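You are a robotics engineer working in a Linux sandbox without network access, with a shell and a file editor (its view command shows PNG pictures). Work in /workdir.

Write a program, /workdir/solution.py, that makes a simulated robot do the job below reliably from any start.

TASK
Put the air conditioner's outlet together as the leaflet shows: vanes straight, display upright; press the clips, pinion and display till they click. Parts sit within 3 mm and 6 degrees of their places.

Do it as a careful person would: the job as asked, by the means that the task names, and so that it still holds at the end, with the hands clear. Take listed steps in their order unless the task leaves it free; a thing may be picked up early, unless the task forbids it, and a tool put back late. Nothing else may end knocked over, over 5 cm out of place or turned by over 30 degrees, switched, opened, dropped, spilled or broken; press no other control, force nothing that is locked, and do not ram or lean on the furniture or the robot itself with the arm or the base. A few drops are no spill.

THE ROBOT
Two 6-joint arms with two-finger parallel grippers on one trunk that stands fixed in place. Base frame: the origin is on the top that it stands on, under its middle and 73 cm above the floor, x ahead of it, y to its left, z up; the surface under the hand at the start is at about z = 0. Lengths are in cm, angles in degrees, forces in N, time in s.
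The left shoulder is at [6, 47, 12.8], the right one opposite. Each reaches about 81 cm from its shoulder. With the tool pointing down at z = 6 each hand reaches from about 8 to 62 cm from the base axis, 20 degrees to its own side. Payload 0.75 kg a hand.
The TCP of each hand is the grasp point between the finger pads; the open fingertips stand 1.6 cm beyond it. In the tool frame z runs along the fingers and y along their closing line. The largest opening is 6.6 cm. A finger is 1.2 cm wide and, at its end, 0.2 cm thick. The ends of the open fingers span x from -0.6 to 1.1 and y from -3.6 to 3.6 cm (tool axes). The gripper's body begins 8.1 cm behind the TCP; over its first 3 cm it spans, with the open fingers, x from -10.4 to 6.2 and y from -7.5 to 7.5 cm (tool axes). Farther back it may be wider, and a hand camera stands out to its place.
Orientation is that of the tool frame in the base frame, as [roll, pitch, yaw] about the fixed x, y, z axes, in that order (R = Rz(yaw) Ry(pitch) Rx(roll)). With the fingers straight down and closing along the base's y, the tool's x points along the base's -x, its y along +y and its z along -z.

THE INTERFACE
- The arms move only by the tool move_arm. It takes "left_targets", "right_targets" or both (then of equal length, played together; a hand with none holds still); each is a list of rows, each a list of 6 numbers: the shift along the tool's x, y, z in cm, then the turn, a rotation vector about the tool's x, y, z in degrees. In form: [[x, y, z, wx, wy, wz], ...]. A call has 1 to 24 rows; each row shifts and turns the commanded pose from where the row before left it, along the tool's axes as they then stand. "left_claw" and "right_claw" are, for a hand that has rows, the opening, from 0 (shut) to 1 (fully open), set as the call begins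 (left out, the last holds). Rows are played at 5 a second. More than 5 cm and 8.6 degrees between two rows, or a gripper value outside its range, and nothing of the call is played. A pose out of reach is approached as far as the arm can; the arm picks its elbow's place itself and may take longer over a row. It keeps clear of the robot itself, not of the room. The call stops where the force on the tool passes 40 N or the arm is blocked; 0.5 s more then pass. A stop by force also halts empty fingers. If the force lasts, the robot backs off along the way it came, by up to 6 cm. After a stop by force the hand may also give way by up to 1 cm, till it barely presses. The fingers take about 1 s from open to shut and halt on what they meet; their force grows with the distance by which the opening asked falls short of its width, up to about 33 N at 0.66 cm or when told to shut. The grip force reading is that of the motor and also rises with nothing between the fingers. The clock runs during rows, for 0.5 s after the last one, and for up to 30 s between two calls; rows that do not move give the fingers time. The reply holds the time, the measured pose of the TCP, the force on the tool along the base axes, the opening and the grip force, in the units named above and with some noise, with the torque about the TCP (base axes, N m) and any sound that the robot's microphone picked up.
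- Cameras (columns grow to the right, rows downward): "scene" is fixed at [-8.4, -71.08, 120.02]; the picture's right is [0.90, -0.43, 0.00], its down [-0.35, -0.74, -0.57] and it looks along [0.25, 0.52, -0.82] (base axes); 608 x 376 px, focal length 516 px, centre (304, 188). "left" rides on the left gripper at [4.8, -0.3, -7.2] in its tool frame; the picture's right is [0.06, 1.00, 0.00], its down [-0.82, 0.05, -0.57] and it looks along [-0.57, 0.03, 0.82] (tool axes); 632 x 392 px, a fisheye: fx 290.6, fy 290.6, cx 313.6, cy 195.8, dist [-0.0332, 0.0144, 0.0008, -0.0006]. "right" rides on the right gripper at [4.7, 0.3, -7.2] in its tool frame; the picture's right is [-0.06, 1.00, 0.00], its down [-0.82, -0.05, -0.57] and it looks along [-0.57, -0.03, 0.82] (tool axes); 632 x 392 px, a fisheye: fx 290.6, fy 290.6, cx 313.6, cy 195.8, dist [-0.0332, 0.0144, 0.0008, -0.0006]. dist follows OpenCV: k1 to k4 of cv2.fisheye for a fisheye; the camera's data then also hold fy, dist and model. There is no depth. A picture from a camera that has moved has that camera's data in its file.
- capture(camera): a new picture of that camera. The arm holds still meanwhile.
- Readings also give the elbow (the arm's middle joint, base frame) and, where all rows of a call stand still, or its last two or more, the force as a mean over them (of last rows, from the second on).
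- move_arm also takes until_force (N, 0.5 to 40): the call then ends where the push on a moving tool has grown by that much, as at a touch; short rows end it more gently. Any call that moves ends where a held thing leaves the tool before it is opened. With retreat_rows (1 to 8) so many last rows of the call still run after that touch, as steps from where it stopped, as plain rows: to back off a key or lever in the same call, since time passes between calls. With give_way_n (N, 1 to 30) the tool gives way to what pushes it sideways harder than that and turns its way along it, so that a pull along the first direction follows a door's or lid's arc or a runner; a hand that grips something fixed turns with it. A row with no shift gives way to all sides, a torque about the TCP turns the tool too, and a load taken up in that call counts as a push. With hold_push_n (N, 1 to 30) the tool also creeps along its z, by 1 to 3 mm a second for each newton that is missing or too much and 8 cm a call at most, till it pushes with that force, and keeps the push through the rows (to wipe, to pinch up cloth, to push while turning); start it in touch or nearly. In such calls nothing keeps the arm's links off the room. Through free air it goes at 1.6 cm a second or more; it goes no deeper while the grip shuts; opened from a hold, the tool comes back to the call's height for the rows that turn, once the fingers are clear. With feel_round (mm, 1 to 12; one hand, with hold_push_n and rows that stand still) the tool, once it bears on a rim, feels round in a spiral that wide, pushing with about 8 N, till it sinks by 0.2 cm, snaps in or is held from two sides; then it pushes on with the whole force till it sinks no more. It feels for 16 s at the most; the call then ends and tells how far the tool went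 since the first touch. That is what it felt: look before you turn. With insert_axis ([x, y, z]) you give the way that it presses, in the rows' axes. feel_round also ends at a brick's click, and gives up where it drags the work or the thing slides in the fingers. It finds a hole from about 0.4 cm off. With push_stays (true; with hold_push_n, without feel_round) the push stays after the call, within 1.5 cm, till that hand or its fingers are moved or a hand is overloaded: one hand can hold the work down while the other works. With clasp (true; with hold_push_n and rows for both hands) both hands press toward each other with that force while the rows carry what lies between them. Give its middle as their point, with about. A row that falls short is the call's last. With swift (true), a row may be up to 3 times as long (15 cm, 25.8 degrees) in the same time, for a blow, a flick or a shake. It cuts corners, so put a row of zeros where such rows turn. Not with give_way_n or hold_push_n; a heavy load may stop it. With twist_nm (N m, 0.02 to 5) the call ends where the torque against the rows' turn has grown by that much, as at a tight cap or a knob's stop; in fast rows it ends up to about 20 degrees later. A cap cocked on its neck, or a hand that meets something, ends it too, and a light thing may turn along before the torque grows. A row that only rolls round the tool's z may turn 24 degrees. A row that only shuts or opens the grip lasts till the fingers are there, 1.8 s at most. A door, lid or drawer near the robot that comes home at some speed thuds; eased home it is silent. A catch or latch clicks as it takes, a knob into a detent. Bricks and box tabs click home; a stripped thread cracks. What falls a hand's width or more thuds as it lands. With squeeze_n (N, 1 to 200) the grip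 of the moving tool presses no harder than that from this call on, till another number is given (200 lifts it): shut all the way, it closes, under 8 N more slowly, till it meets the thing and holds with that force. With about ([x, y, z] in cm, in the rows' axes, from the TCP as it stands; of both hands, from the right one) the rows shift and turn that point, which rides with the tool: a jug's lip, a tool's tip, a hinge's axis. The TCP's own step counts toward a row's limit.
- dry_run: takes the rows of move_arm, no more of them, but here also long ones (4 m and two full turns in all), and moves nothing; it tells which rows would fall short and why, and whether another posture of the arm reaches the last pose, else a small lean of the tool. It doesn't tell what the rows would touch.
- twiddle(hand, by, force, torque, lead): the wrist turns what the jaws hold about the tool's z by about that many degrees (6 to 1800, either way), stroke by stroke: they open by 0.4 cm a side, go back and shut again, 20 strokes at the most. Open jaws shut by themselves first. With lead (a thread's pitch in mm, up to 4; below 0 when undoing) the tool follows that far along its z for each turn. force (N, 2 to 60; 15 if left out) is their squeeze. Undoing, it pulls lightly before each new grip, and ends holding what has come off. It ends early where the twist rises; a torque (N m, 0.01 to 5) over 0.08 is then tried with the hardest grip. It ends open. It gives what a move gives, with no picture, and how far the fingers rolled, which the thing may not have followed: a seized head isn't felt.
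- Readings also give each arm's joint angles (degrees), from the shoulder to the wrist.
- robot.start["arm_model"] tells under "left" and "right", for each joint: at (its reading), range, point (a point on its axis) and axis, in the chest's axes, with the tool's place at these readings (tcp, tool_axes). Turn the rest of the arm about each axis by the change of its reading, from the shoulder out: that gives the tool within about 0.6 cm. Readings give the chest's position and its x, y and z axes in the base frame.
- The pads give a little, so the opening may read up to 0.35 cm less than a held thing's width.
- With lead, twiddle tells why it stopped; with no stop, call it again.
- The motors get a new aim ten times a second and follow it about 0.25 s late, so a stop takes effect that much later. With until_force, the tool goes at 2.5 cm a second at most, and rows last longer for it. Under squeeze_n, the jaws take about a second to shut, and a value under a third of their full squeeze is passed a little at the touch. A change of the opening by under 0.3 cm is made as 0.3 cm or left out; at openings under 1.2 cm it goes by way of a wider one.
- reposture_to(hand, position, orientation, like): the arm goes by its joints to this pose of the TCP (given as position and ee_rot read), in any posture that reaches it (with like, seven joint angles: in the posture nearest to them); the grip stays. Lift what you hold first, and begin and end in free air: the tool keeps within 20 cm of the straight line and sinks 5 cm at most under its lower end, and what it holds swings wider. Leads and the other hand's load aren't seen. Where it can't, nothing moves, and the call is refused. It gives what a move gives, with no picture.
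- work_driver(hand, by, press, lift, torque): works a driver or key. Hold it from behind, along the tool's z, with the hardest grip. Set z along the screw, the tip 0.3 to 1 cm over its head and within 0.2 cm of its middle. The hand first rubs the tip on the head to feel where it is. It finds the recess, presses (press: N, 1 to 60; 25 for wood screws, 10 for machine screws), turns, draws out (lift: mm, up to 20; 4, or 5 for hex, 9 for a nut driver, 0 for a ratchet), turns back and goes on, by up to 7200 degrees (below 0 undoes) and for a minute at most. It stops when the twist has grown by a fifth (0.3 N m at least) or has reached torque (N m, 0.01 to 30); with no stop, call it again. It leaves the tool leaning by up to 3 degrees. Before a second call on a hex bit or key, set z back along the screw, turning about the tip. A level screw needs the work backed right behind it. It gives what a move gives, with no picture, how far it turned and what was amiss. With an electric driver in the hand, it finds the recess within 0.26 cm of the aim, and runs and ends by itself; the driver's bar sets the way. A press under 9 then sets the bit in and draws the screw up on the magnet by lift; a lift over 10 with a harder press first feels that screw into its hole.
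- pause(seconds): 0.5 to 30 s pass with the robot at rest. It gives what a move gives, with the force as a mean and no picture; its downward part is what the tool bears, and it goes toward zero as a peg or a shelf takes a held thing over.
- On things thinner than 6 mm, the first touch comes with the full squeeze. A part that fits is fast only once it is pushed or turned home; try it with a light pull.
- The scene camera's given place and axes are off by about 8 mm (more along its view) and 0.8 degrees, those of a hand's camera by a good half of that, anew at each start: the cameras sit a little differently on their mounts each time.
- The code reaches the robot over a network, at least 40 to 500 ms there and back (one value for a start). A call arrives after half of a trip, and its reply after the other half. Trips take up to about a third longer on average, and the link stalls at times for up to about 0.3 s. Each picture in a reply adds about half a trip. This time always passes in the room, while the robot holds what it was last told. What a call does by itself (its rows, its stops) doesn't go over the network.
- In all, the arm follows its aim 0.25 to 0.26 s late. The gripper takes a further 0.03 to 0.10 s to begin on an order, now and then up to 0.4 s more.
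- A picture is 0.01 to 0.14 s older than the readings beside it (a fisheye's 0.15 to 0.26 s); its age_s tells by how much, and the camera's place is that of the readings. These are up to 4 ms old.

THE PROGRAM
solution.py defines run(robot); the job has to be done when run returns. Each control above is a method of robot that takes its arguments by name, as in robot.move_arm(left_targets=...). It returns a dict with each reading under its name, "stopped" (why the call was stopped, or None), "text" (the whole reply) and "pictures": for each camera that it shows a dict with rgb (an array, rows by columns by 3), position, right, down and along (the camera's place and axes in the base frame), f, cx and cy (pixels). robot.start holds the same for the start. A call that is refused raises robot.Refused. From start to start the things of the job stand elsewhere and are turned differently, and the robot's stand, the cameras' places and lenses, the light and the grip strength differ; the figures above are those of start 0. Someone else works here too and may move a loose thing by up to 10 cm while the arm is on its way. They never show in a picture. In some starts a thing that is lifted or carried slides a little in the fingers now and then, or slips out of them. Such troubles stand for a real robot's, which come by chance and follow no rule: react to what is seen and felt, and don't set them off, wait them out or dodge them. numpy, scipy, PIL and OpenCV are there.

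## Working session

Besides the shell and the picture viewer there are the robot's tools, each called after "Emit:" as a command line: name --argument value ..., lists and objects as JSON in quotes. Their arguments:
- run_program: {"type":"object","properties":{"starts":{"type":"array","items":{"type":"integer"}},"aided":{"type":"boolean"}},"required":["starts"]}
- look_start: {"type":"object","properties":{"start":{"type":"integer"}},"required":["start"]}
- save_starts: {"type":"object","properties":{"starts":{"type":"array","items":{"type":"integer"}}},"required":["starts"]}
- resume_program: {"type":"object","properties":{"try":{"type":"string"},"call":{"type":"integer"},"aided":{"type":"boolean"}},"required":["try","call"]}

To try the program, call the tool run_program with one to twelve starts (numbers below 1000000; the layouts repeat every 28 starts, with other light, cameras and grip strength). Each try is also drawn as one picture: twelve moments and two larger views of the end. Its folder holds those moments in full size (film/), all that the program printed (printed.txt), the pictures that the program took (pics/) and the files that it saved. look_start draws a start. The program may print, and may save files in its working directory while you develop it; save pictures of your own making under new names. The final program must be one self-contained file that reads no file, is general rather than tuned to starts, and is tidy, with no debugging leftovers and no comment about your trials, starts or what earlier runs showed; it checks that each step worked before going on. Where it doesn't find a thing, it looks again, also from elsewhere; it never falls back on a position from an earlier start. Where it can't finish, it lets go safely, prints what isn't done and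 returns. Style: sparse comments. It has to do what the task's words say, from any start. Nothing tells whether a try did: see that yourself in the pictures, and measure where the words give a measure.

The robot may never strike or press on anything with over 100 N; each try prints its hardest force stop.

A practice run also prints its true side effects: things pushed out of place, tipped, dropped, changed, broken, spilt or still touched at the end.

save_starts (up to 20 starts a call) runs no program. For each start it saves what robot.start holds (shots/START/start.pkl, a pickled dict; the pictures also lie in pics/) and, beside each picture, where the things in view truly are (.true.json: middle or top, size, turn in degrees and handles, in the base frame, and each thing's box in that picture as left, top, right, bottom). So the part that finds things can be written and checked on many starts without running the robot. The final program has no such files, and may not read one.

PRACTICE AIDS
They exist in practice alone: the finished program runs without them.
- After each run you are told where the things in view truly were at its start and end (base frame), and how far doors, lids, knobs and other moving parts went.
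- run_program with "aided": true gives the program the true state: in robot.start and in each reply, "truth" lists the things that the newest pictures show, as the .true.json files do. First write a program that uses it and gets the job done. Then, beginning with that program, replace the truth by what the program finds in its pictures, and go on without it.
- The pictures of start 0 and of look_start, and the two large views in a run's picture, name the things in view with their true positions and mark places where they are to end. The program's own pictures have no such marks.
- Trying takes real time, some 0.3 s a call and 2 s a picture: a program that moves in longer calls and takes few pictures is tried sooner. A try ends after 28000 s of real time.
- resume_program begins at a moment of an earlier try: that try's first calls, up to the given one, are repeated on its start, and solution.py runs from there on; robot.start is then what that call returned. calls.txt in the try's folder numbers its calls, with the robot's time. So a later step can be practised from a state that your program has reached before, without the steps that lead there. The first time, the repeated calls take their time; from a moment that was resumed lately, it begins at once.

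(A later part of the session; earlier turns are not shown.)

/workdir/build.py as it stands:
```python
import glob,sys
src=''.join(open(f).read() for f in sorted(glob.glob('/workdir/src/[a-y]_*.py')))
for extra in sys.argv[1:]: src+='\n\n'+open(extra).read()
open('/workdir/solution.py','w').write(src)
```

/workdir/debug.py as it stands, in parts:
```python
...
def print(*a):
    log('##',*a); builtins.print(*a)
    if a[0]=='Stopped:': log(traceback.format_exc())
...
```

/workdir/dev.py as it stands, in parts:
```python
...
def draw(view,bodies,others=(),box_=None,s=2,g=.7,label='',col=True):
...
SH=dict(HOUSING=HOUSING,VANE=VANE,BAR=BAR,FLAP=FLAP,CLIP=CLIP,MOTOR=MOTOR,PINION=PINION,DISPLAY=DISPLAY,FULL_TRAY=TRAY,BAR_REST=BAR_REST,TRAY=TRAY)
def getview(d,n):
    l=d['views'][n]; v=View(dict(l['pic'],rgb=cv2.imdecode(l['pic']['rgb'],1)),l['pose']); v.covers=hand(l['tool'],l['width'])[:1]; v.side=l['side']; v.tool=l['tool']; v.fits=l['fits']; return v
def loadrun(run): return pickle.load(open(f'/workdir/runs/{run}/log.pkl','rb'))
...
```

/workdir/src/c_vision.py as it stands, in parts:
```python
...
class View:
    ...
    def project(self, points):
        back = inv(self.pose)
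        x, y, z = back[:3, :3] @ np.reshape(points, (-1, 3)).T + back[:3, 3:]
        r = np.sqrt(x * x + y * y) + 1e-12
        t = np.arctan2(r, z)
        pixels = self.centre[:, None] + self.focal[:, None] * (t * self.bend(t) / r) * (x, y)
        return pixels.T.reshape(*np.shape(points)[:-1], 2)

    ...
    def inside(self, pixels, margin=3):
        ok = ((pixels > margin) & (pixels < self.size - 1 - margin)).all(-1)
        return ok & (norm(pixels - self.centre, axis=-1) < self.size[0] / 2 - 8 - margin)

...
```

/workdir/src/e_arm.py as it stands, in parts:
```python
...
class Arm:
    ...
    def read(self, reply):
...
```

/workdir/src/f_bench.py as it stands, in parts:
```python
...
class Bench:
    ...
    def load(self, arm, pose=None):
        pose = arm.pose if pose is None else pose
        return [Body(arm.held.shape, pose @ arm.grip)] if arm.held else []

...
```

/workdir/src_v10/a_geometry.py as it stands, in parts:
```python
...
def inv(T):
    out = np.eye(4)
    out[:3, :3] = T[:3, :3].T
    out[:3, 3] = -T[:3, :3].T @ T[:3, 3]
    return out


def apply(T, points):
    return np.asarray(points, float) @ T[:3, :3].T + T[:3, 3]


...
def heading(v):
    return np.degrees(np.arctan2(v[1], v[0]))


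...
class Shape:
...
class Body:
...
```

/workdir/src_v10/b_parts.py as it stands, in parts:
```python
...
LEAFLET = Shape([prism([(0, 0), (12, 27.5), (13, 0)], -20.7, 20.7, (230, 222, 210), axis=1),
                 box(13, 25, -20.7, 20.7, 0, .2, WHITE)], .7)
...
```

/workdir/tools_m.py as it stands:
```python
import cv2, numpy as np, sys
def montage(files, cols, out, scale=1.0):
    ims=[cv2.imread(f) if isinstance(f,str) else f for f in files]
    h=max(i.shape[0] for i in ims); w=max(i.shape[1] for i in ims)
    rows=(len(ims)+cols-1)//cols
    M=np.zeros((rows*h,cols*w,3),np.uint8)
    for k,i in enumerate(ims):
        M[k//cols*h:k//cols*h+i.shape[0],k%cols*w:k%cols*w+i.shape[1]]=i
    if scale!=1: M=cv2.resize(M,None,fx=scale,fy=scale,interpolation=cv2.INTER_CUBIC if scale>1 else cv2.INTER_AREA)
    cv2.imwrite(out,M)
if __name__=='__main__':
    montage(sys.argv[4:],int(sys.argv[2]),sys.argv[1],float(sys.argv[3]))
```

Emit:
run_program --starts '[164,165,166,167,168,169,170,171,172,173]' --aided false

```text
start 164: the program ran to its end; ended at 2392 s after 1516 calls; force stops 0; side effects: none; picture: runs/040_start164/film.png
truly, at the start (base frame, cm): air vane middle [24.3, 35.5, 3.5], turned -105.0 degrees; air vane middle [23.2, 31.5, 3.5], turned -105.0 degrees; air vane middle [22.1, 27.4, 3.5], turned -105.0 degrees; air vane middle [21.1, 23.3, 3.5], turned -105.0 degrees; air vane middle [32.8, 33.3, 3.5], turned -105.0 degrees; air vane middle [31.7, 29.2, 3.5], turned -105.0 degrees; air vane middle [30.6, 25.1, 3.5], turned -105.0 degrees; air vane middle [29.6, 21.1, 3.5], turned -105.0 degrees; link bar middle [35.4, -14.6, 1.7], turned -93.0 degrees; link bar middle [14.8, -27.0, 1.2], turned 58.0 degrees; louvre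 flap middle [42.1, -7.4, 1.6], turned -89.0 degrees; swing motor middle [40.8, -29.0, 1.5], turned -60.0 degrees; bearing clip middle [12.7, -15.6, 0.6], turned 74.0 degrees; bearing clip middle [24.5, -26.3, 0.6], turned -67.0 degrees; drive pinion middle [52.3, -33.2, 0.9], turned 163.0 degrees; display module middle [46.3, -41.9, 1.1], turned 0.0 degrees
truly, at the end (base frame, cm): air vane middle [29.8, -4.5, 3.5], turned -89.0 degrees; air vane middle [29.8, -11.5, 3.5], turned -91.0 degrees; air vane middle [29.8, 0.0, 3.5], turned -89.0 degrees; air vane middle [29.8, 7.0, 3.5], turned -89.0 degrees; air vane middle [29.8, -8.0, 3.5], turned -91.0 degrees; air vane middle [29.8, -15.0, 3.5], turned -91.0 degrees; air vane middle [29.8, 3.5, 3.5], turned -89.0 degrees; air vane middle [29.8, 10.5, 3.5], turned -89.0 degrees; link bar middle [31.7, 5.4, 5.2], turned -90.0 degrees; link bar middle [31.7, -9.8, 5.2], turned 90.0 degrees; louvre flap middle [22.6, -2.4, 3.2], turned -90.0 degrees; swing motor middle [29.4, -20.3, 2.3], turned -90.0 degrees; bearing clip middle [24.0, 12.8, 3.6], turned -90.0 degrees; bearing clip middle [24.0, -17.4, 3.6], turned 89.0 degrees; drive pinion middle [29.8, -20.3, 3.7], turned -163.0 degrees; display module middle [29.0, 15.8, 2.0], turned -90.0 degrees
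The outlet is put together.

start 165: the program ran to its end; ended at 2460 s after 1677 calls; force stops 0; side effects: none; picture: runs/040_start165/film.png
truly, at the start (base frame, cm): air vane middle [24.0, 37.2, 3.5], turned -120.0 degrees; air vane middle [21.9, 33.6, 3.5], turned -120.0 degrees; air vane middle [19.7, 30.0, 3.5], turned -120.0 degrees; air vane middle [17.6, 26.3, 3.5], turned -120.0 degrees; air vane middle [31.6, 32.8, 3.5], turned -120.0 degrees; air vane middle [29.5, 29.2, 3.5], turned -120.0 degrees; air vane middle [27.3, 25.5, 3.5], turned -120.0 degrees; air vane middle [25.2, 21.9, 3.5], turned -120.0 degrees; link bar middle [15.9, -5.4, 1.2], turned 46.0 degrees; link bar middle [28.0, -51.0, 1.2], turned -51.0 degrees; louvre flap middle [42.5, -4.0, 1.6], turned -83.0 degrees; swing motor middle [17.3, -15.6, 1.5], turned -164.0 degrees; bearing clip middle [26.7, -44.0, 0.6], turned 164.0 degrees; bearing clip middle [38.5, -37.1, 0.6], turned -141.0 degrees; drive pinion middle [12.1, -20.1, 0.9], turned -45.0 degrees; display module middle [65.1, -27.7, 1.1], turned -53.0 degrees
truly, at the end (base frame, cm): air vane middle [29.8, -4.6, 3.5], turned -92.0 degrees; air vane middle [29.8, -8.1, 3.5], turned -92.0 degrees; air vane middle [29.8, -15.1, 3.5], turned -92.0 degrees; air vane middle [29.8, 3.4, 3.5], turned -91.0 degrees; air vane middle [29.8, -11.6, 3.5], turned -92.0 degrees; air vane middle [29.8, -0.1, 3.5], turned -91.0 degrees; air vane middle [29.8, 6.9, 3.5], turned -91.0 degrees; air vane middle [29.8, 10.4, 3.5], turned -91.0 degrees; link bar middle [31.6, 5.2, 5.2], turned 90.0 degrees; link bar middle [31.7, -9.8, 5.2], turned 90.0 degrees; louvre flap middle [22.6, -2.0, 3.2],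 turned -90.0 degrees; swing motor middle [29.4, -20.3, 2.3], turned -88.0 degrees; bearing clip middle [24.0, -17.4, 3.6], turned 90.0 degrees; bearing clip middle [24.0, 12.8, 3.6], turned 90.0 degrees; drive pinion middle [29.8, -20.3, 3.7], turned -57.0 degrees; display module middle [29.0, 15.8, 1.9], turned -90.0 degrees
the clip does not lie as was thought
The outlet is put together.

start 166: the program ran to its end; ended at 3154 s after 2069 calls; force stops 0; side effects: none; picture: runs/040_start166/film.png
truly, at the start (base frame, cm): air vane middle [22.0, 38.2, 3.5], turned -119.0 degrees; air vane middle [19.9, 34.5, 3.5], turned -119.0 degrees; air vane middle [17.9, 30.8, 3.5], turned -119.0 degrees; air vane middle [15.9, 27.1, 3.5], turned -119.0 degrees; air vane middle [29.7, 34.0, 3.5], turned -119.0 degrees; air vane middle [27.7, 30.3, 3.5], turned -119.0 degrees; air vane middle [25.7, 26.6, 3.5], turned -119.0 degrees; air vane middle [23.7, 22.9, 3.5], turned -119.0 degrees; link bar middle [36.9, -37.9, 0.8], turned -47.0 degrees; link bar middle [47.6, -35.9, 1.2], turned -14.0 degrees; louvre flap middle [40.1, -3.3, 1.6], turned -92.0 degrees; swing motor middle [26.6, -27.0, 1.5], turned 174.0 degrees; bearing clip middle [17.2, -28.7, 0.6], turned 48.0 degrees; bearing clip middle [45.0, -27.5, 0.6], turned 176.0 degrees; drive pinion middle [7.1, -30.3, 0.9], turned -145.0 degrees; display module middle [21.6, -46.8, 1.1], turned 110.0 degrees
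truly, at the end (base frame, cm): air vane middle [29.8, -4.5, 3.5], turned -90.0 degrees; air vane middle [29.8, -8.0, 3.5], turned -90.0 degrees; air vane middle [29.8, -15.0, 3.5], turned -91.0 degrees; air vane middle [29.8, 3.5, 3.5], turned -90.0 degrees; air vane middle [29.8, -11.5, 3.5], turned -90.0 degrees; air vane middle [29.8, 0.0, 3.5], turned -90.0 degrees; air vane middle [29.8, 7.0, 3.5], turned -90.0 degrees; air vane middle [29.8, 10.5, 3.5], turned -90.0 degrees; link bar middle [31.6, -9.8, 5.2], turned 90.0 degrees; link bar middle [31.7, 5.2, 5.2], turned 90.0 degrees; louvre flap middle [22.6, -2.2, 3.2], turned -90.0 degrees; swing motor middle [29.4, -20.3, 2.3], turned -89.0 degrees; bearing clip middle [24.0, 12.8, 3.6], turned 90.0 degrees; bearing clip middle [24.0, -17.4, 3.6], turned 90.0 degrees; drive pinion middle [29.8, -20.3, 3.7], turned -179.0 degrees; display module middle [29.0, 15.8, 1.9], turned -90.0 degrees
the right arm has no free way
The outlet is put together.

start 167: the program ran to its end; ended at 2407 s after 1640 calls; force stops 0; side effects: none; picture: runs/040_start167/film.png
truly, at the start (base frame, cm): air vane middle [14.5, 33.7, 3.5], turned -55.0 degrees; air vane middle [16.9, 30.3, 3.5], turned -55.0 degrees; air vane middle [19.3, 26.8, 3.5], turned -55.0 degrees; air vane middle [21.8, 23.4, 3.5], turned -55.0 degrees; air vane middle [21.7, 38.7, 3.5], turned -55.0 degrees; air vane middle [24.1, 35.3, 3.5], turned -55.0 degrees; air vane middle [26.5, 31.9, 3.5], turned -55.0 degrees; air vane middle [29.0, 28.4, 3.5], turned -55.0 degrees; link bar middle [40.6, -24.1, 1.2], turned 20.0 degrees; link bar middle [18.3, -22.4, 0.6], turned -80.0 degrees; louvre flap middle [41.4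, -2.3, 1.6], turned -90.0 degrees; swing motor middle [35.7, -37.9, 1.5], turned -65.0 degrees; bearing clip middle [35.3, 5.7, 0.6], turned 117.0 degrees; bearing clip middle [54.5, -27.0, 0.6], turned -99.0 degrees; drive pinion middle [30.3, -44.3, 0.9], turned -155.0 degrees; display module middle [45.8, -43.8, 1.1], turned 77.0 degrees
truly, at the end (base frame, cm): air vane middle [29.8, -8.0, 3.5], turned -90.0 degrees; air vane middle [29.8, -15.0, 3.5], turned -89.0 degrees; air vane middle [29.8, 3.5, 3.5], turned -89.0 degrees; air vane middle [29.8, 10.5, 3.5], turned -89.0 degrees; air vane middle [29.8, -4.5, 3.5], turned -91.0 degrees; air vane middle [29.8, -11.5, 3.5], turned -89.0 degrees; air vane middle [29.8, 0.0, 3.5], turned -88.0 degrees; air vane middle [29.8, 7.0, 3.5], turned -89.0 degrees; link bar middle [31.7, 5.3, 5.2], turned 90.0 degrees; link bar middle [31.6, -9.8, 5.2], turned 90.0 degrees; louvre flap middle [22.7, -2.2, 3.2], turned -90.0 degrees; swing motor middle [29.4, -20.3, 2.3], turned -89.0 degrees; bearing clip middle [24.0, 12.8, 3.6], turned -90.0 degrees; bearing clip middle [24.0, -17.4, 3.6], turned 90.0 degrees; drive pinion middle [29.8, -20.3, 3.7], turned -90.0 degrees; display module middle [29.0, 15.8, 1.9], turned -90.0 degrees
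the pinion has slid in the fingers
The outlet is put together.

start 168: the program ran to its end; ended at 2468 s after 1478 calls; force stops 0; side effects: none; picture: runs/040_start168/film.png
truly, at the start (base frame, cm): air vane middle [22.9, 42.9, 3.5], turned -76.0 degrees; air vane middle [23.9, 38.8, 3.5], turned -76.0 degrees; air vane middle [24.9, 34.7, 3.5], turned -76.0 degrees; air vane middle [26.0, 30.6, 3.5], turned -76.0 degrees; air vane middle [31.4, 45.0, 3.5], turned -76.0 degrees; air vane middle [32.4, 40.9, 3.5], turned -76.0 degrees; air vane middle [33.5, 36.9, 3.5], turned -76.0 degrees; air vane middle [34.5, 32.8, 3.5], turned -76.0 degrees; link bar middle [14.5, -24.4, 1.2], turned -15.0 degrees; link bar middle [38.8, -30.8, 1.2], turned -8.0 degrees; louvre flap middle [41.8, 5.3, 1.6], turned -98.0 degrees; swing motor middle [8.5, -12.9, 1.5], turned 8.0 degrees; bearing clip middle [38.3, -26.1, 0.6], turned -58.0 degrees; bearing clip middle [13.1, 4.2, 0.6], turned 68.0 degrees; drive pinion middle [55.0, -31.3, 0.9], turned -172.0 degrees; display module middle [32.3, -41.0, 1.1], turned 98.0 degrees
truly, at the end (base frame, cm): air vane middle [29.8, -3.0, 3.5], turned -90.0 degrees; air vane middle [29.8, -10.0, 3.5], turned -89.0 degrees; air vane middle [29.8, 8.5, 3.5], turned -90.0 degrees; air vane middle [29.8, 15.5, 3.5], turned -90.0 degrees; air vane middle [29.8, 0.5, 3.5], turned -90.0 degrees; air vane middle [29.8, -6.5, 3.5], turned -90.0 degrees; air vane middle [29.8, 5.0, 3.5], turned -90.0 degrees; air vane middle [29.8, 12.0, 3.5], turned -90.0 degrees; link bar middle [31.7, 10.3, 5.2], turned 90.0 degrees; link bar middle [31.6, -4.7, 5.2], turned 90.0 degrees; louvre flap middle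 [22.6, 2.7, 3.2], turned -90.0 degrees; swing motor middle [29.4, -15.3, 2.3], turned -90.0 degrees; bearing clip middle [24.0, -12.4, 3.6], turned 90.0 degrees; bearing clip middle [24.0, 17.8, 3.6], turned -90.0 degrees; drive pinion middle [29.8, -15.3, 3.7], turned -23.0 degrees; display module middle [29.0, 20.8, 1.9], turned -90.0 degrees
the clip does not lie as was thought
The outlet is put together.

start 169: the program ran to its end; ended at 2346 s after 1465 calls; force stops 0; side effects: none; picture: runs/040_start169/film.png
truly, at the start (base frame, cm): air vane middle [25.8, 39.6, 3.5], turned -99.0 degrees; air vane middle [25.2, 35.4, 3.5], turned -99.0 degrees; air vane middle [24.5, 31.3, 3.5], turned -99.0 degrees; air vane middle [23.9, 27.1, 3.5], turned -99.0 degrees; air vane middle [34.5, 38.2, 3.5], turned -99.0 degrees; air vane middle [33.9, 34.1, 3.5], turned -99.0 degrees; air vane middle [33.2, 29.9, 3.5], turned -99.0 degrees; air vane middle [32.6, 25.8, 3.5], turned -99.0 degrees; link bar middle [8.7, -19.8, 1.2], turned 136.0 degrees; link bar middle [21.1, -26.0, 1.9], turned 55.0 degrees; louvre flap middle [33.9, -2.4, 1.6], turned -87.0 degrees; swing motor middle [-1.8, -19.0, 1.5], turned 76.0 degrees; bearing clip middle [40.9, -28.4, 0.6], turned 175.0 degrees; bearing clip middle [29.7, -34.2, 0.6], turned -49.0 degrees; drive pinion middle [55.1, -19.6, 0.9], turned 117.0 degrees; display module middle [32.4, -25.2, 1.1], turned -128.0 degrees
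truly, at the end (base frame, cm): air vane middle [24.8, -3.0, 3.5], turned -90.0 degrees; air vane middle [24.8, -6.5, 3.5], turned -90.0 degrees; air vane middle [24.8, 8.5, 3.5], turned -90.0 degrees; air vane middle [24.8, 15.5, 3.5], turned -90.0 degrees; air vane middle [24.8, 0.5, 3.5], turned -90.0 degrees; air vane middle [24.8, -10.0, 3.5], turned -90.0 degrees; air vane middle [24.8, 5.0, 3.5], turned -90.0 degrees; air vane middle [24.8, 12.0, 3.5], turned -90.0 degrees; link bar middle [26.7, -4.8, 5.2], turned 90.0 degrees; link bar middle [26.6, 10.4, 5.2], turned 90.0 degrees; louvre flap middle [17.6, 2.7, 3.2], turned -90.0 degrees; swing motor middle [24.4, -15.3, 2.3], turned -90.0 degrees; bearing clip middle [19.0, 17.8, 3.6], turned -90.0 degrees; bearing clip middle [19.0, -12.4, 3.6], turned 90.0 degrees; drive pinion middle [24.8, -15.3, 3.7], turned -93.0 degrees; display module middle [24.0, 20.8, 1.9], turned -90.0 degrees
the clip does not lie as was thought
the clip does not lie as was thought
The outlet is put together.

start 170: the program ran to its end; ended at 2967 s after 2124 calls; force stops 0; side effects: none; picture: runs/040_start170/film.png
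truly, at the start (base frame, cm): air vane middle [17.9, 36.2, 3.5], turned -77.0 degrees; air vane middle [18.8, 32.1, 3.5], turned -77.0 degrees; air vane middle [19.8, 28.0, 3.5], turned -77.0 degrees; air vane middle [20.7, 23.9, 3.5], turned -77.0 degrees; air vane middle [26.4, 38.2, 3.5], turned -77.0 degrees; air vane middle [27.4, 34.1, 3.5], turned -77.0 degrees; air vane middle [28.3, 30.0, 3.5], turned -77.0 degrees; air vane middle [29.3, 25.9, 3.5], turned -77.0 degrees; link bar middle [24.1, -45.3, 1.2], turned 140.0 degrees; link bar middle [17.3, -23.9, 1.2], turned -74.0 degrees; louvre flap middle [41.0, 4.7, 1.6], turned -85.0 degrees; swing motor middle [57.5, -22.1, 1.5], turned -65.0 degrees; bearing clip middle [35.0, -37.4, 0.6], turned 155.0 degrees; bearing clip middle [31.7, -24.4, 0.6], turned 14.0 degrees; drive pinion middle [48.0, 1.3, 0.9], turned -154.0 degrees; display module middle [41.2, -46.8, 1.1], turned -139.0 degrees
truly, at the end (base frame, cm): air vane middle [29.8, -8.0, 3.5], turned -91.0 degrees; air vane middle [29.8, -15.0, 3.5], turned -91.0 degrees; air vane middle [29.8, 3.5, 3.5], turned -89.0 degrees; air vane middle [29.8, 7.0, 3.5], turned -90.0 degrees; air vane middle [29.8, -4.5, 3.5], turned -91.0 degrees; air vane middle [29.8, -11.5, 3.5], turned -91.0 degrees; air vane middle [29.8, 0.1, 3.5], turned -88.0 degrees; air vane middle [29.8, 10.5, 3.5], turned -90.0 degrees; link bar middle [31.7, -9.7, 5.2], turned -90.0 degrees; link bar middle [31.6, 5.3, 5.2], turned -90.0 degrees; louvre flap middle [22.6, -2.3, 3.2], turned -90.0 degrees; swing motor middle [36.4, -12.7, 1.3], turned 122.0 degrees; bearing clip middle [24.0, -17.4, 3.6], turned 90.0 degrees; bearing clip middle [24.0, 12.8, 3.6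], turned -90.0 degrees; drive pinion middle [37.0, -29.1, 0.9], turned 70.0 degrees; display module middle [41.2, -46.8, 1.1], turned -139.0 degrees
the pinion did not click
the fingers could not get round the pinion
the pinion does not lie as was thought
the pinion did not click
the pinion did not click
the pinion did not click
the pinion has slid in the fingers
the pinion did not click
the pinion did not click
the pinion has slid in the fingers
the pinion did not click
the pinion did not click
the pinion did not click
Stopped: the pinion could not be put in
Not done: pinion, display

start 171: the program ran to its end; ended at 2988 s after 1903 calls; force stops 0; side effects: none; picture: runs/040_start171/film.png
truly, at the start (base frame, cm): air vane middle [34.3, 41.9, 3.5], turned -122.0 degrees; air vane middle [32.1, 38.3, 3.5], turned -122.0 degrees; air vane middle [29.8, 34.7, 3.5], turned -122.0 degrees; air vane middle [27.6, 31.2, 3.5], turned -122.0 degrees; air vane middle [41.8, 37.2, 3.5], turned -122.0 degrees; air vane middle [39.5, 33.7, 3.5], turned -122.0 degrees; air vane middle [37.3, 30.1, 3.5], turned -122.0 degrees; air vane middle [35.1, 26.5, 3.5], turned -122.0 degrees; link bar middle [39.6, -49.7, 1.2], turned -33.0 degrees; link bar middle [52.0, -42.7, 1.2], turned -77.0 degrees; louvre flap middle [45.9, -0.5, 1.6], turned -89.0 degrees; swing motor middle [41.9, -34.4, 1.5], turned -65.0 degrees; bearing clip middle [39.6, -6.4, 0.6], turned 5.0 degrees; bearing clip middle [18.2, -17.0, 0.6], turned 60.0 degrees; drive pinion middle [19.5, -26.4, 0.9], turned -37.0 degrees; display module middle [56.6, -30.0, 1.1], turned -65.0 degrees
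truly, at the end (base frame, cm): air vane middle [29.8, -4.5, 3.5], turned -90.0 degrees; air vane middle [29.8, -11.5, 3.5], turned -89.0 degrees; air vane middle [29.8, 0.0, 3.5], turned -89.0 degrees; air vane middle [29.8, 7.0, 3.5], turned -90.0 degrees; air vane middle [29.8, -8.0, 3.5], turned -90.0 degrees; air vane middle [29.8, -15.0, 3.5], turned -90.0 degrees; air vane middle [29.8, 3.5, 3.5], turned -90.0 degrees; air vane middle [29.8, 10.5, 3.5], turned -89.0 degrees; link bar middle [31.6, -9.8, 5.2], turned 90.0 degrees; link bar middle [31.7, 5.3, 5.2], turned 90.0 degrees; louvre flap middle [45.9, -0.5, 1.6], turned -89.0 degrees; swing motor middle [41.9, -34.4, 1.5], turned -65.0 degrees; bearing clip middle [39.6, -6.4, 0.6], turned 5.0 degrees; bearing clip middle [18.2, -17.0, 0.6], turned 60.0 degrees; drive pinion middle [19.5, -26.4, 0.9], turned -37.0 degrees; display module middle [56.6, -30.0, 1.1], turned -65.0 degrees
the link bar does not lie as was thought
Stopped: the flap could not be put in
Not done: flap, left clip, right clip, motor, pinion, display

start 172: the program ran to its end; ended at 2616 s after 1512 calls; force stops 0; side effects: none; picture: runs/040_start172/film.png
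truly, at the start (base frame, cm): air vane middle [20.3, 41.4, 3.5], turned -71.0 degrees; air vane middle [21.6, 37.4, 3.5], turned -71.0 degrees; air vane middle [23.0, 33.4, 3.5], turned -71.0 degrees; air vane middle [24.3, 29.5, 3.5], turned -71.0 degrees; air vane middle [28.6, 44.2, 3.5], turned -71.0 degrees; air vane middle [29.9, 40.2, 3.5], turned -71.0 degrees; air vane middle [31.3, 36.3, 3.5], turned -71.0 degrees; air vane middle [32.6, 32.3, 3.5], turned -71.0 degrees; link bar middle [9.1, -17.1, 1.2], turned 41.0 degrees; link bar middle [24.9, -42.1, 1.2], turned 68.0 degrees; louvre flap middle [35.1, 6.7, 1.6], turned -84.0 degrees; swing motor middle [49.0, -28.5, 1.5], turned -159.0 degrees; bearing clip middle [21.9, -23.1, 0.6], turned -165.0 degrees; bearing clip middle [35.3, -15.1, 0.6], turned -32.0 degrees; drive pinion middle [13.3, 12.3, 0.9], turned 81.0 degrees; display module middle [30.5, -26.6, 1.1], turned -105.0 degrees
truly, at the end (base frame, cm): air vane middle [24.8, -3.0, 3.5], turned -90.0 degrees; air vane middle [24.8, -10.0, 3.5], turned -90.0 degrees; air vane middle [24.8, 12.0, 3.5], turned -90.0 degrees; air vane middle [24.8, 15.5, 3.5], turned -90.0 degrees; air vane middle [24.8, 0.5, 3.5], turned -88.0 degrees; air vane middle [24.8, -6.5, 3.5], turned -90.0 degrees; air vane middle [24.8, 5.0, 3.5], turned -91.0 degrees; air vane middle [24.8, 8.5, 3.5], turned -90.0 degrees; link bar middle [26.6, 10.3, 5.2], turned 90.0 degrees; link bar middle [26.5, -4.6, 5.2], turned 90.0 degrees; louvre flap middle [17.6, 2.8, 3.2], turned -90.0 degrees; swing motor middle [24.4, -15.3, 2.3], turned -90.0 degrees; bearing clip middle [19.0, -12.4, 3.6], turned 90.0 degrees; bearing clip middle [19.0, 17.8, 3.6], turned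 -90.0 degrees; drive pinion middle [24.8, -15.3, 3.7], turned -56.0 degrees; display module middle [24.0, 20.8, 2.0], turned -90.0 degrees
The outlet is put together.

start 173: the program ran to its end; ended at 2129 s after 1532 calls; force stops 0; side effects: none; picture: runs/040_start173/film.png
truly, at the start (base frame, cm): air vane middle [26.8, 36.5, 3.5], turned -78.0 degrees; air vane middle [27.7, 32.4, 3.5], turned -78.0 degrees; air vane middle [28.6, 28.3, 3.5], turned -78.0 degrees; air vane middle [29.5, 24.2, 3.5], turned -78.0 degrees; air vane middle [35.4, 38.4, 3.5], turned -78.0 degrees; air vane middle [36.3, 34.3, 3.5], turned -78.0 degrees; air vane middle [37.2, 30.2, 3.5], turned -78.0 degrees; air vane middle [38.1, 26.1, 3.5], turned -78.0 degrees; link bar middle [18.5, -35.6, 1.2], turned 99.0 degrees; link bar middle [13.2, -8.5, 1.2], turned -46.0 degrees; louvre flap middle [45.2, -0.2, 1.6], turned -94.0 degrees; swing motor middle [37.9, -51.6, 1.5], turned 155.0 degrees; bearing clip middle [14.8, -6.7, 0.6], turned -51.0 degrees; bearing clip middle [42.8, -38.1, 0.6], turned 68.0 degrees; drive pinion middle [37.7, -17.7, 0.9], turned 6.0 degrees; display module middle [58.8, -30.1, 1.1], turned -145.0 degrees
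truly, at the end (base frame, cm): air vane middle [29.8, -8.0, 3.5], turned -91.0 degrees; air vane middle [29.8, -15.0, 3.5], turned -91.0 degrees; air vane middle [29.8, 6.9, 3.5], turned -91.0 degrees; air vane middle [29.8, 10.4, 3.5], turned -91.0 degrees; air vane middle [29.8, -4.6, 3.5], turned -92.0 degrees; air vane middle [29.8, -11.5, 3.5], turned -92.0 degrees; air vane middle [29.8, 0.0, 3.5], turned -90.0 degrees; air vane middle [29.8, 3.4, 3.5], turned -91.0 degrees; link bar middle [31.6, -9.7, 5.2], turned 90.0 degrees; link bar middle [31.6, 5.2, 5.2], turned -90.0 degrees; louvre flap middle [22.7, -2.2, 3.2], turned -90.0 degrees; swing motor middle [29.4, -20.3, 2.3], turned -90.0 degrees; bearing clip middle [24.0, 12.8, 3.6], turned 90.0 degrees; bearing clip middle [24.0, -17.4, 3.6], turned 90.0 degrees; drive pinion middle [29.8, -20.3, 3.7], turned 33.0 degrees; display module middle [29.0, 15.8, 1.9], turned -90.0 degrees
The outlet is put together.
```

View /workdir/runs/040_start171/film.png

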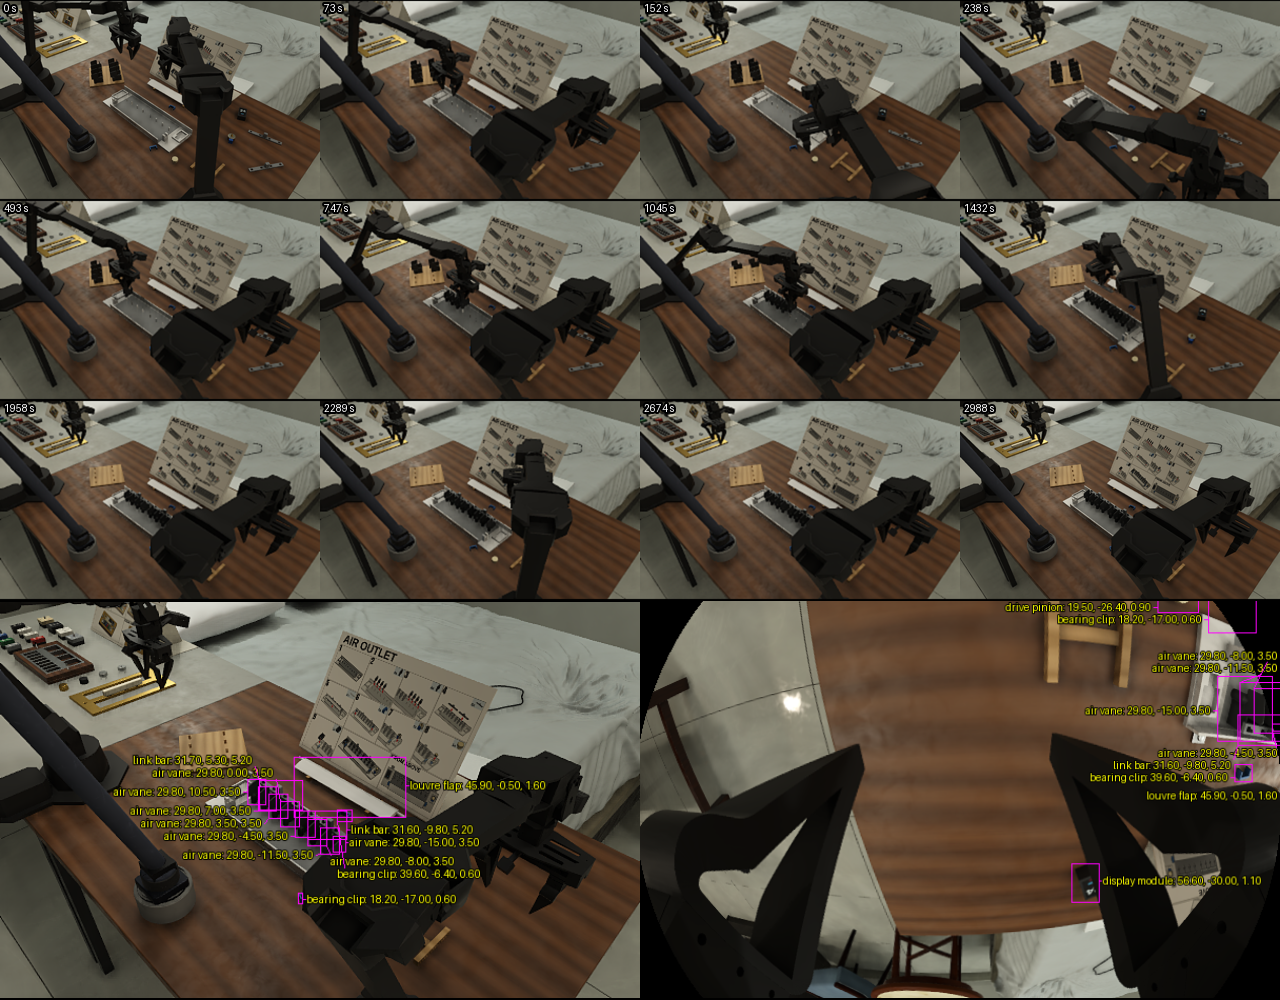

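```bash
cd /workdir && cat dev.py | head -60 && cat tmp/lg.sh && ls runs/040_start170/pics | wc -l && ls runs/040_start170/pics | tail -5 && ls runs/040_start171/pics | wc -l
```

```text
import glob,pickle,sys,json,os,time
sys.path.insert(0,"/workdir")
for _f in sorted(glob.glob('/workdir/src/[a-y]_*.py')): exec(compile(open(_f).read(),_f,'exec'))
from tools_m import montage
np.set_printoptions(suppress=True,precision=2,linewidth=170)
def draw(view,bodies,others=(),box_=None,s=2,g=.7,label='',col=True):
    im=(255*(view.rgb[:,:,::-1]/255.)**g).astype(np.uint8)
    x0,y0,x1,y1=box_ or (0,0,im.shape[1],im.shape[0])
    im=cv2.copyMakeBorder(im,200,200,200,200,0)[y0+200:y1+200,x0+200:x1+200]
    im=cv2.resize(im,None,fx=s,fy=s,interpolation=cv2.INTER_CUBIC)
    if bodies:
        o=Outline(view,bodies,others,limit=9999)
        if len(o):
            off,q=o.candidates(2); ok=((q>.25)&(abs(off)<1.2)).any(1)
            for p,k in zip(o.pixels,ok):
                u=((p-(x0,y0)+.5)*s-.5).round().astype(int)
                if 0<=u[0]<im.shape[1]-1 and 0<=u[1]<im.shape[0]-1: im[u[1]:u[1]+1+(s>2.5),u[0]:u[0]+1+(s>2.5)]=(0,255,0) if k else (0,0,255)
    cv2.putText(im,str(label),(4,16),0,.55,(0,255,255),2)
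    return im
def around(view,P,r):
    u=view.project(P).round().astype(int); u=np.clip(u,0,view.size); return (u[0]-r,u[1]-r,u[0]+r,u[1]+r)
def reading(r,h):
    T=move(r[h+'_position']); T[:3,:3]=Rotation.from_euler('xyz',r[h+'_ee_rot'],degrees=True).as_matrix(); return T
def bundle(make,par,free,items,rounds=(4,3,2.5,2.5),sig=.15,verbose=True,spacing=.12):
    """items: dicts view, poses (list), others, cov (prior on each item's common motion), about. Refines par & poses."""
    par=dict(par); p0=np.array([par[k] for k in free]); n=len(free)
    for it in items: it.setdefault('v',np.zeros(6))
    for span in rounds:
        S=Shape(make(par),spacing); dP=[]
        for k in free:
            q=dict(par); q[k]+=1e-3; dP.append((Shape(make(q),spacing,S.counts).points-S.points)/1e-3)
        dP=np.array(dP); data=[]
        for it in items:
            bs=[Body(S,T) for T in it['poses']]; o=Outline(it['view'],bs,it.get('others',()))
            if len(o)<20: data.append(None); continue
            J=o.sensitivity(it['about']); Rs=np.array([T[:3,:3] for T in it['poses']])[o.owner]
            Jp=np.einsum('ni,nij,knj->nk',J[:,:3],Rs,dP[:,o.index]); data.append((o,o.candidates(span),J,Jp))
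        x=np.zeros(n+6*len(items)); cur=np.array([par[k] for k in free])
        for sg in np.linspace(span*.6,span*.3,5):
            H=np.zeros((len(x),len(x))); b=np.zeros(len(x)); H[:n,:n]=np.eye(n)/sig**2; b[:n]=-(cur+x[:n]-p0)/sig**2
            for i,(it,d) in enumerate(zip(items,data)):
                sl=np.r_[n+6*i:n+6*i+6]; pr=np.linalg.inv(it['cov']); H[np.ix_(sl,sl)]+=pr; b[sl]-=pr@(it['v']+x[sl])
                if d is None: continue
                o,f,J,Jp=d; idx=np.r_[:n,sl]; A=np.hstack([Jp,J]); m,w=o.match(f,A@x[idx],sg); w=w*.4
                H[np.ix_(idx,idx)]+=(A.T*w)@A; b[idx]+=A.T@(w*m)
            x+=np.linalg.solve(H,b)
        for k,d in zip(free,x): par[k]+=d
        for i,it in enumerate(items):
            v=x[n+6*i:n+6*i+6]; D=nudge(v,it['about']); it['poses']=[D@T for T in it['poses']]; it['v']=it['v']+v
    sd=np.sqrt(np.diag(np.linalg.inv(H)))[:n]
    S=Shape(make(par),spacing)
    if verbose:
        print(' '.join('%s=%.3f(%d)'%(k,par[k],1000*e) for k,e in zip(free,sd)))
        print('support',np.array([Outline(it['view'],[Body(S,T) for T in it['poses']],it.get('others',())).support() for it in items]))
    return par,S
def bundle2(make,par,free,groups,rounds=(4,3,2.5,2.5),sig=.15,spacing=.12):
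    """groups: dict(views=[(view,arg)], pose, cov, about); make(par,arg) -> solids."""
    par=dict(par); p0=np.array([par[k] for k in free]); n=len(free)
    for g in groups: g.setdefault('v',np.zeros(6))
    for span in rounds:
#!/bin/bash
# usage: lg.sh run pattern [n]
L=/workdir/runs/$1/log.txt; n=$(grep -n "$2" $L | head -1 | cut -d: -f1); tail -n +$n $L | grep "^##\|PLAN\|REPLY\|> shed\|> seek\|ERROR\|not allowed" | cut -c1-150 | head -${3:-40}
458
964_right.png
986_right.json
986_right.png
993_left.json
993_left.png
586
```

```bash
cd /workdir && cp solution.py tmp/clean_039.py && cp -r src src_v11 && python3 build.py debug.py && sed -n 60,200p dev.py | grep -n "def \|\"\"\"" 
```

```text
29:def load_views(run):
35:def truth(start):
40:def tri(*obs):
45:def scene(start):
47:def plot(series,w=460,h=300,title=''):
57:def getview(d,n):
59:def loadrun(run): return pickle.load(open(f'/workdir/runs/{run}/log.pkl','rb'))
60:def show(run,ns,r=90,s=2.5,cols=4,k=None,full=False,out='tmp/m.png'):
69:    def __init__(s,st): s.start=pickle.load(open(f'/workdir/shots/{st%28}/start.pkl','rb'))
70:    def dry_run(s,**k): return dict(text='')
71:def bench(run,n=None):
72:    """The state of a run at its picture n (or at its end)."""
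```

Emit:
run_program --starts '[170,171]' --aided false

```text
start 170: the program ran to its end; ended at 2230 s after 1643 calls; force stops 0; side effects: none; picture: runs/041_start170/film.png
truly, at the start (base frame, cm): air vane middle [17.9, 36.2, 3.5], turned -77.0 degrees; air vane middle [18.8, 32.1, 3.5], turned -77.0 degrees; air vane middle [19.8, 28.0, 3.5], turned -77.0 degrees; air vane middle [20.7, 23.9, 3.5], turned -77.0 degrees; air vane middle [26.4, 38.2, 3.5], turned -77.0 degrees; air vane middle [27.4, 34.1, 3.5], turned -77.0 degrees; air vane middle [28.3, 30.0, 3.5], turned -77.0 degrees; air vane middle [29.3, 25.9, 3.5], turned -77.0 degrees; link bar middle [24.1, -45.3, 1.2], turned 140.0 degrees; link bar middle [17.3, -23.9, 1.2], turned -74.0 degrees; louvre flap middle [41.0, 4.7, 1.6], turned -85.0 degrees; swing motor middle [57.5, -22.1, 1.5], turned -65.0 degrees; bearing clip middle [35.0, -37.4, 0.6], turned 155.0 degrees; bearing clip middle [31.7, -24.4, 0.6], turned 14.0 degrees; drive pinion middle [48.0, 1.3, 0.9], turned -154.0 degrees; display module middle [41.2, -46.8, 1.1], turned -139.0 degrees
truly, at the end (base frame, cm): air vane middle [29.8, -8.0, 3.5], turned -90.0 degrees; air vane middle [29.8, -15.0, 3.5], turned -90.0 degrees; air vane middle [29.8, 3.5, 3.5], turned -90.0 degrees; air vane middle [29.8, 7.0, 3.5], turned -90.0 degrees; air vane middle [29.8, -4.5, 3.5], turned -91.0 degrees; air vane middle [29.8, -11.5, 3.5], turned -90.0 degrees; air vane middle [29.8, 0.0, 3.5], turned -90.0 degrees; air vane middle [29.8, 10.5, 3.5], turned -90.0 degrees; link bar middle [31.6, -9.8, 5.2], turned -90.0 degrees; link bar middle [31.6, 5.3, 5.2], turned -90.0 degrees; louvre flap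 middle [22.6, -2.3, 3.2], turned -90.0 degrees; swing motor middle [29.4, -20.3, 2.3], turned -89.0 degrees; bearing clip middle [24.0, -17.4, 3.6], turned 90.0 degrees; bearing clip middle [24.0, 12.8, 3.6], turned -90.0 degrees; drive pinion middle [29.8, -20.3, 3.7], turned -154.0 degrees; display module middle [29.0, 15.8, 1.9], turned -90.0 degrees
the vane does not lie as was thought
the link bar does not lie as was thought
The outlet is put together.
MB 335 cpu 173 calls 1455 pics 180 clock 2230

start 171: the program ran to its end; ended at 2856 s after 1887 calls; force stops 0; side effects: none; picture: runs/041_start171/film.png
truly, at the start (base frame, cm): air vane middle [34.3, 41.9, 3.5], turned -122.0 degrees; air vane middle [32.1, 38.3, 3.5], turned -122.0 degrees; air vane middle [29.8, 34.7, 3.5], turned -122.0 degrees; air vane middle [27.6, 31.2, 3.5], turned -122.0 degrees; air vane middle [41.8, 37.2, 3.5], turned -122.0 degrees; air vane middle [39.5, 33.7, 3.5], turned -122.0 degrees; air vane middle [37.3, 30.1, 3.5], turned -122.0 degrees; air vane middle [35.1, 26.5, 3.5], turned -122.0 degrees; link bar middle [39.6, -49.7, 1.2], turned -33.0 degrees; link bar middle [52.0, -42.7, 1.2], turned -77.0 degrees; louvre flap middle [45.9, -0.5, 1.6], turned -89.0 degrees; swing motor middle [41.9, -34.4, 1.5], turned -65.0 degrees; bearing clip middle [39.6, -6.4, 0.6], turned 5.0 degrees; bearing clip middle [18.2, -17.0, 0.6], turned 60.0 degrees; drive pinion middle [19.5, -26.4, 0.9], turned -37.0 degrees; display module middle [56.6, -30.0, 1.1], turned -65.0 degrees
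truly, at the end (base frame, cm): air vane middle [29.8, -4.5, 3.5], turned -89.0 degrees; air vane middle [29.8, -11.5, 3.5], turned -90.0 degrees; air vane middle [29.8, 0.0, 3.5], turned -87.0 degrees; air vane middle [29.8, 7.0, 3.5], turned -88.0 degrees; air vane middle [29.8, -8.0, 3.5], turned -89.0 degrees; air vane middle [29.8, -15.0, 3.5], turned -90.0 degrees; air vane middle [29.8, 3.5, 3.5], turned -88.0 degrees; air vane middle [29.8, 10.5, 3.5], turned -88.0 degrees; link bar middle [31.6, -9.8, 5.2], turned 90.0 degrees; link bar middle [31.7, 5.2, 5.2], turned 90.0 degrees; louvre flap middle [45.9, -0.5, 1.6], turned -89.0 degrees; bearing clip middle [39.6, -6.4, 0.6], turned 5.0 degrees; bearing clip middle [18.2, -17.0, 0.6], turned 60.0 degrees; drive pinion middle [19.5, -26.4, 0.9], turned -37.0 degrees; display module middle [56.6, -30.0, 1.1], turned -65.0 degrees; link bar rest middle [25.5, -35.8, 0.6], turned -90.0 degrees
the link bar does not lie as was thought
Stopped: the flap could not be put in
Not done: flap, left clip, right clip, motor, pinion, display
MB 247 cpu 297 calls 1539 pics 278 clock 2856
```

```bash
cd /workdir && export OMP_NUM_THREADS=1 OPENBLAS_NUM_THREADS=1 && n=$(grep -n "flap" runs/041_start171/log.txt | head -1 | cut -d: -f1); tail -n +$((n-8)) runs/041_start171/log.txt | grep -v "cmd\|steer" | head -30 | cut -c1-160; sed -n 116,140p dev.py; cat > tmp/t1.py <<'EOF'
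exec(open('dev.py').read())
d=loadrun('041_start171')
print('H',d['H'][:3,3],heading(d['H'][:3,0])); L=d['leaflet']; print('leaflet',L[:3,3],heading(L[:3,0]))
for n,p in d['parts']:
    if n=='flap': print(p)
for n,p in d['fixtures']: print(n,p[:3,3],heading(p[:3,0]))
EOF
python3 tmp/t1.py
```

```text
ERROR right link bar [ 0.08 -0.04 -0.05  0.65  0.94  0.15]
   > review
[135 r c1039 H 0.92 d[ 0.64 -0.05  0.68]]
     check BAR 0.83 sup 0.87 shown 0.87 [ 0.   -0.03 -0.01  0.19 -1.02  0.11] [32.11 -9.52  5.13]
ERROR right link bar [ 0.08 -0.07 -0.05  0.84 -0.08  0.27]
   > inspect
[136 r c1042]
     check FLAP 1.00 sup 1.00 shown 1.00 [ 0.1   0.03 -0.05  0.07  0.78  0.07] [46.35 -0.11  1.58]
NO PLAN flap [46.35 -0.11  1.58]
   > inspect
[137 r c1045]
     check FLAP 0.99 sup 1.00 shown 1.00 [ 0.01 -0.01 -0.05 -0.04  0.21  0.07] [46.36 -0.11  1.53]
   > inspect
[138 r c1048]
     check FLAP 0.99 sup 1.00 shown 1.00 [ 0.02 -0.03  0.04  0.02 -0.03 -0.03] [46.37 -0.14  1.57]
NO PLAN flap [46.37 -0.14  1.57]
   > inspect
[139 r c1051]
     check FLAP 0.99 sup 0.99 shown 0.99 [-0.01 -0.01 -0.01  0.    0.04 -0.03] [46.36 -0.14  1.56]
   > inspect
[140 r c1054]
     check FLAP 0.99 sup 1.00 shown 1.00 [ 0.01  0.04 -0.   -0.06 -0.02 -0.01] [46.37 -0.1   1.56]
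NO PLAN flap [46.37 -0.1   1.56]
   > inspect
[141 r c1057 H 0.84 d[ 0.2  -0.14  0.23]]
     check FLAP 0.99 sup 1.00 shown 1.00 [ 0.01  0.02  0.03 -0.39 -0.5  -0.04] [46.38 -0.08  1.58]
   > seek
[142 l c1061 H 0.86 d[ 0.24 -0.02  0.09]]
[143 l c1064 H 0.84 d[-0.21  0.47  0.13]]
[144 r c1068 H 0.83 d[0.33 0.17 0.22]]
def getview(d,n):
    l=d['views'][n]; v=View(dict(l['pic'],rgb=cv2.imdecode(l['pic']['rgb'],1)),l['pose']); v.covers=hand(l['tool'],l['width'])[:1]; v.side=l['side']; v.tool=l['tool']; v.fits=l['fits']; return v
def loadrun(run): return pickle.load(open(f'/workdir/runs/{run}/log.pkl','rb'))
def show(run,ns,r=90,s=2.5,cols=4,k=None,full=False,out='tmp/m.png'):
    d=loadrun(run); ims=[]
    for n in ns:
        v=getview(d,n); fs=[f for f in v.fits if f[0] not in('HOUSING','F','TRAY')]
        f=(fs[k] if k is not None else max(fs,key=lambda f:f[2])) if fs else None
        b=[Body(SH[f[0]],v.pose@f[1])] if f else []
        ims.append(draw(v,b,v.covers,None if full or not b else around(v,b[0].middle,r),s=s,label='%d %s'%(n,'%s %.2f'%(f[0],f[2]) if f else '')))
    montage(ims,cols,out)
class Fake:
    def __init__(s,st): s.start=pickle.load(open(f'/workdir/shots/{st%28}/start.pkl','rb'))
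    def dry_run(s,**k): return dict(text='')
def bench(run,n=None):
    """The state of a run at its picture n (or at its end)."""
    d=loadrun(run); b=Fitter(Fake(int(run.split('start')[1]))); b.housing=Body(HOUSING,d['H']); b.leaflet=Body(LEAFLET,d["leaflet"])
    for p,T in zip(b.parts,[T for _,T in d['parts']] if n is None else d['views'][n]['parts']): p.pose=T
    b.fixtures+=[Body(SH[k],T) for k,T in d['fixtures'][3:] if k=='BAR_REST']; b.flap_rest.pose=next((T for k,T in d['fixtures'][3:] if k not in SH),b.flap_rest.pose); b.tray.pose=next((T for k,T in d['fixtures'] if k=='TRAY'),AWAY)
    for a in b.arms:
        a.tints=[d['tints'][a.side]]
        l=[l for l in d['views'][:None if n is None else n+1] if l['side']==a.side][-1]; a.q=a.solve(l['tool']); a.pose=a.predict(a.q); a.width=l['width']; a.mount=inv(l['tool'])@l['pose']
    return b,d
H [27.66 -1.94  0.  ] -0.10251959801396537
leaflet [49.3  -0.21  0.  ] 1.0
[[ 1.   -0.01 -0.01 47.82]
 [ 0.01  1.   -0.   -0.09]
 [ 0.01  0.    1.    1.39]
 [ 0.    0.    0.    1.  ]]
None [0. 0. 0.] 0.0
None [ 5.98 47.    0.  ] 0.0
None [  5.98 -47.     0.  ] 0.0
None [47.84 -0.11  0.  ] 0.7605488683743352
TRAY [30.55 37.44 -0.03] -32.014887675766225
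BAR_REST [ 25.94 -35.44  -0.1 ] 179.86923334185494
```

```bash
cd /workdir && export OMP_NUM_THREADS=1 OPENBLAS_NUM_THREADS=1 && cat > tmp/t1.py <<'EOF'
exec(open('dev.py').read())
out=[]
for f in sorted(glob.glob('runs/03[5-7]_*/log.pkl')+glob.glob('runs/041_*/log.pkl')):
    run=f.split('/')[1]; d=loadrun(run); L=d['leaflet']
    R=next(T for k,T in d['fixtures'][3:] if k not in SH)
    g=inv(L)@R
    out.append((g[0,3],run,int(run.split('start')[1])%28,L[0,3],heading(L[:3,0]),g[1,3],heading(g[:3,0])))
for o in sorted(out,reverse=True): print('%.1f %s lay %d leaflet x %.1f yaw %.0f dy %.1f dyaw %.0f'%o)
d=loadrun('041_start171'); L=Body(LEAFLET,d['leaflet'])
ims=[]
for n in (137,139,141):
    v=getview(d,n); ims.append(draw(v,[Body(Shape(LEAFLET.solids,.3),d['leaflet'])],v.covers,s=1,label=n))
for n in range(20,45):
    v=getview(d,n)
    if v.inside(v.project(apply(d['leaflet'],(0,-18,0))),40) and len(ims)<4: ims.append(draw(v,[Body(Shape(LEAFLET.solids,.3),d['leaflet'])],v.covers,s=1,label=n))
montage(ims,2,'tmp/m.png')
import json
print([t.get('name') for t in json.load(open(glob.glob('shots/3/pics/*scene*.true.json')[0]))] if glob.glob('shots/3/pics/*scene*.true.json') else glob.glob('shots/3/*'))
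EOF
python3 tmp/t1.py 2>&1 | tail -50
```

```text
-1.5 041_start171 lay 3 leaflet x 49.3 yaw 1 dy 0.1 dyaw -0
-3.5 036_start143 lay 3 leaflet x 51.3 yaw -1 dy 0.1 dyaw 2
-3.6 036_start145 lay 5 leaflet x 50.8 yaw 0 dy 2.2 dyaw -4
-4.7 037_start149 lay 9 leaflet x 48.4 yaw 6 dy 1.9 dyaw -8
-5.1 037_start148 lay 8 leaflet x 49.8 yaw 0 dy -5.7 dyaw 8
-5.4 037_start152 lay 12 leaflet x 48.8 yaw 3 dy -6.8 dyaw -0
-5.6 036_start140 lay 0 leaflet x 48.3 yaw 1 dy 11.3 dyaw -9
-6.2 037_start146 lay 6 leaflet x 45.8 yaw 2 dy -4.0 dyaw -12
-6.5 036_start138 lay 26 leaflet x 47.8 yaw 1 dy -4.6 dyaw -3
-6.5 036_start110 lay 26 leaflet x 47.8 yaw 1 dy -4.6 dyaw -2
-6.8 036_start144 lay 4 leaflet x 44.4 yaw 6 dy 7.5 dyaw 0
-6.9 037_start144 lay 4 leaflet x 44.4 yaw 6 dy 7.4 dyaw 1
-7.3 037_start153 lay 13 leaflet x 46.3 yaw -1 dy 4.8 dyaw 4
-7.3 037_start150 lay 10 leaflet x 48.8 yaw -2 dy 7.6 dyaw 3
-7.4 037_start147 lay 7 leaflet x 49.4 yaw -6 dy -1.2 dyaw 6
-8.1 037_start128 lay 16 leaflet x 51.3 yaw -3 dy -20.6 dyaw 2
-8.1 036_start128 lay 16 leaflet x 51.3 yaw -3 dy -20.6 dyaw 2
-8.4 036_start139 lay 27 leaflet x 52.3 yaw 0 dy -1.6 dyaw -0
-8.7 041_start170 lay 2 leaflet x 51.3 yaw 0 dy -1.3 dyaw 4
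-8.7 036_start142 lay 2 leaflet x 51.3 yaw -1 dy -1.3 dyaw 5
-9.5 037_start151 lay 11 leaflet x 50.8 yaw -2 dy 8.5 dyaw -5
-10.8 036_start141 lay 1 leaflet x 46.3 yaw 0 dy -10.6 dyaw 3
Traceback (most recent call last):
  File "/workdir/tmp/t1.py", line 18, in <module>
    print([t.get('name') for t in json.load(open(glob.glob('shots/3/pics/*scene*.true.json')[0]))] if glob.glob('shots/3/pics/*scene*.true.json') else glob.glob('shots/3/*'))
           ^^^^^
AttributeError: 'str' object has no attribute 'get'
```

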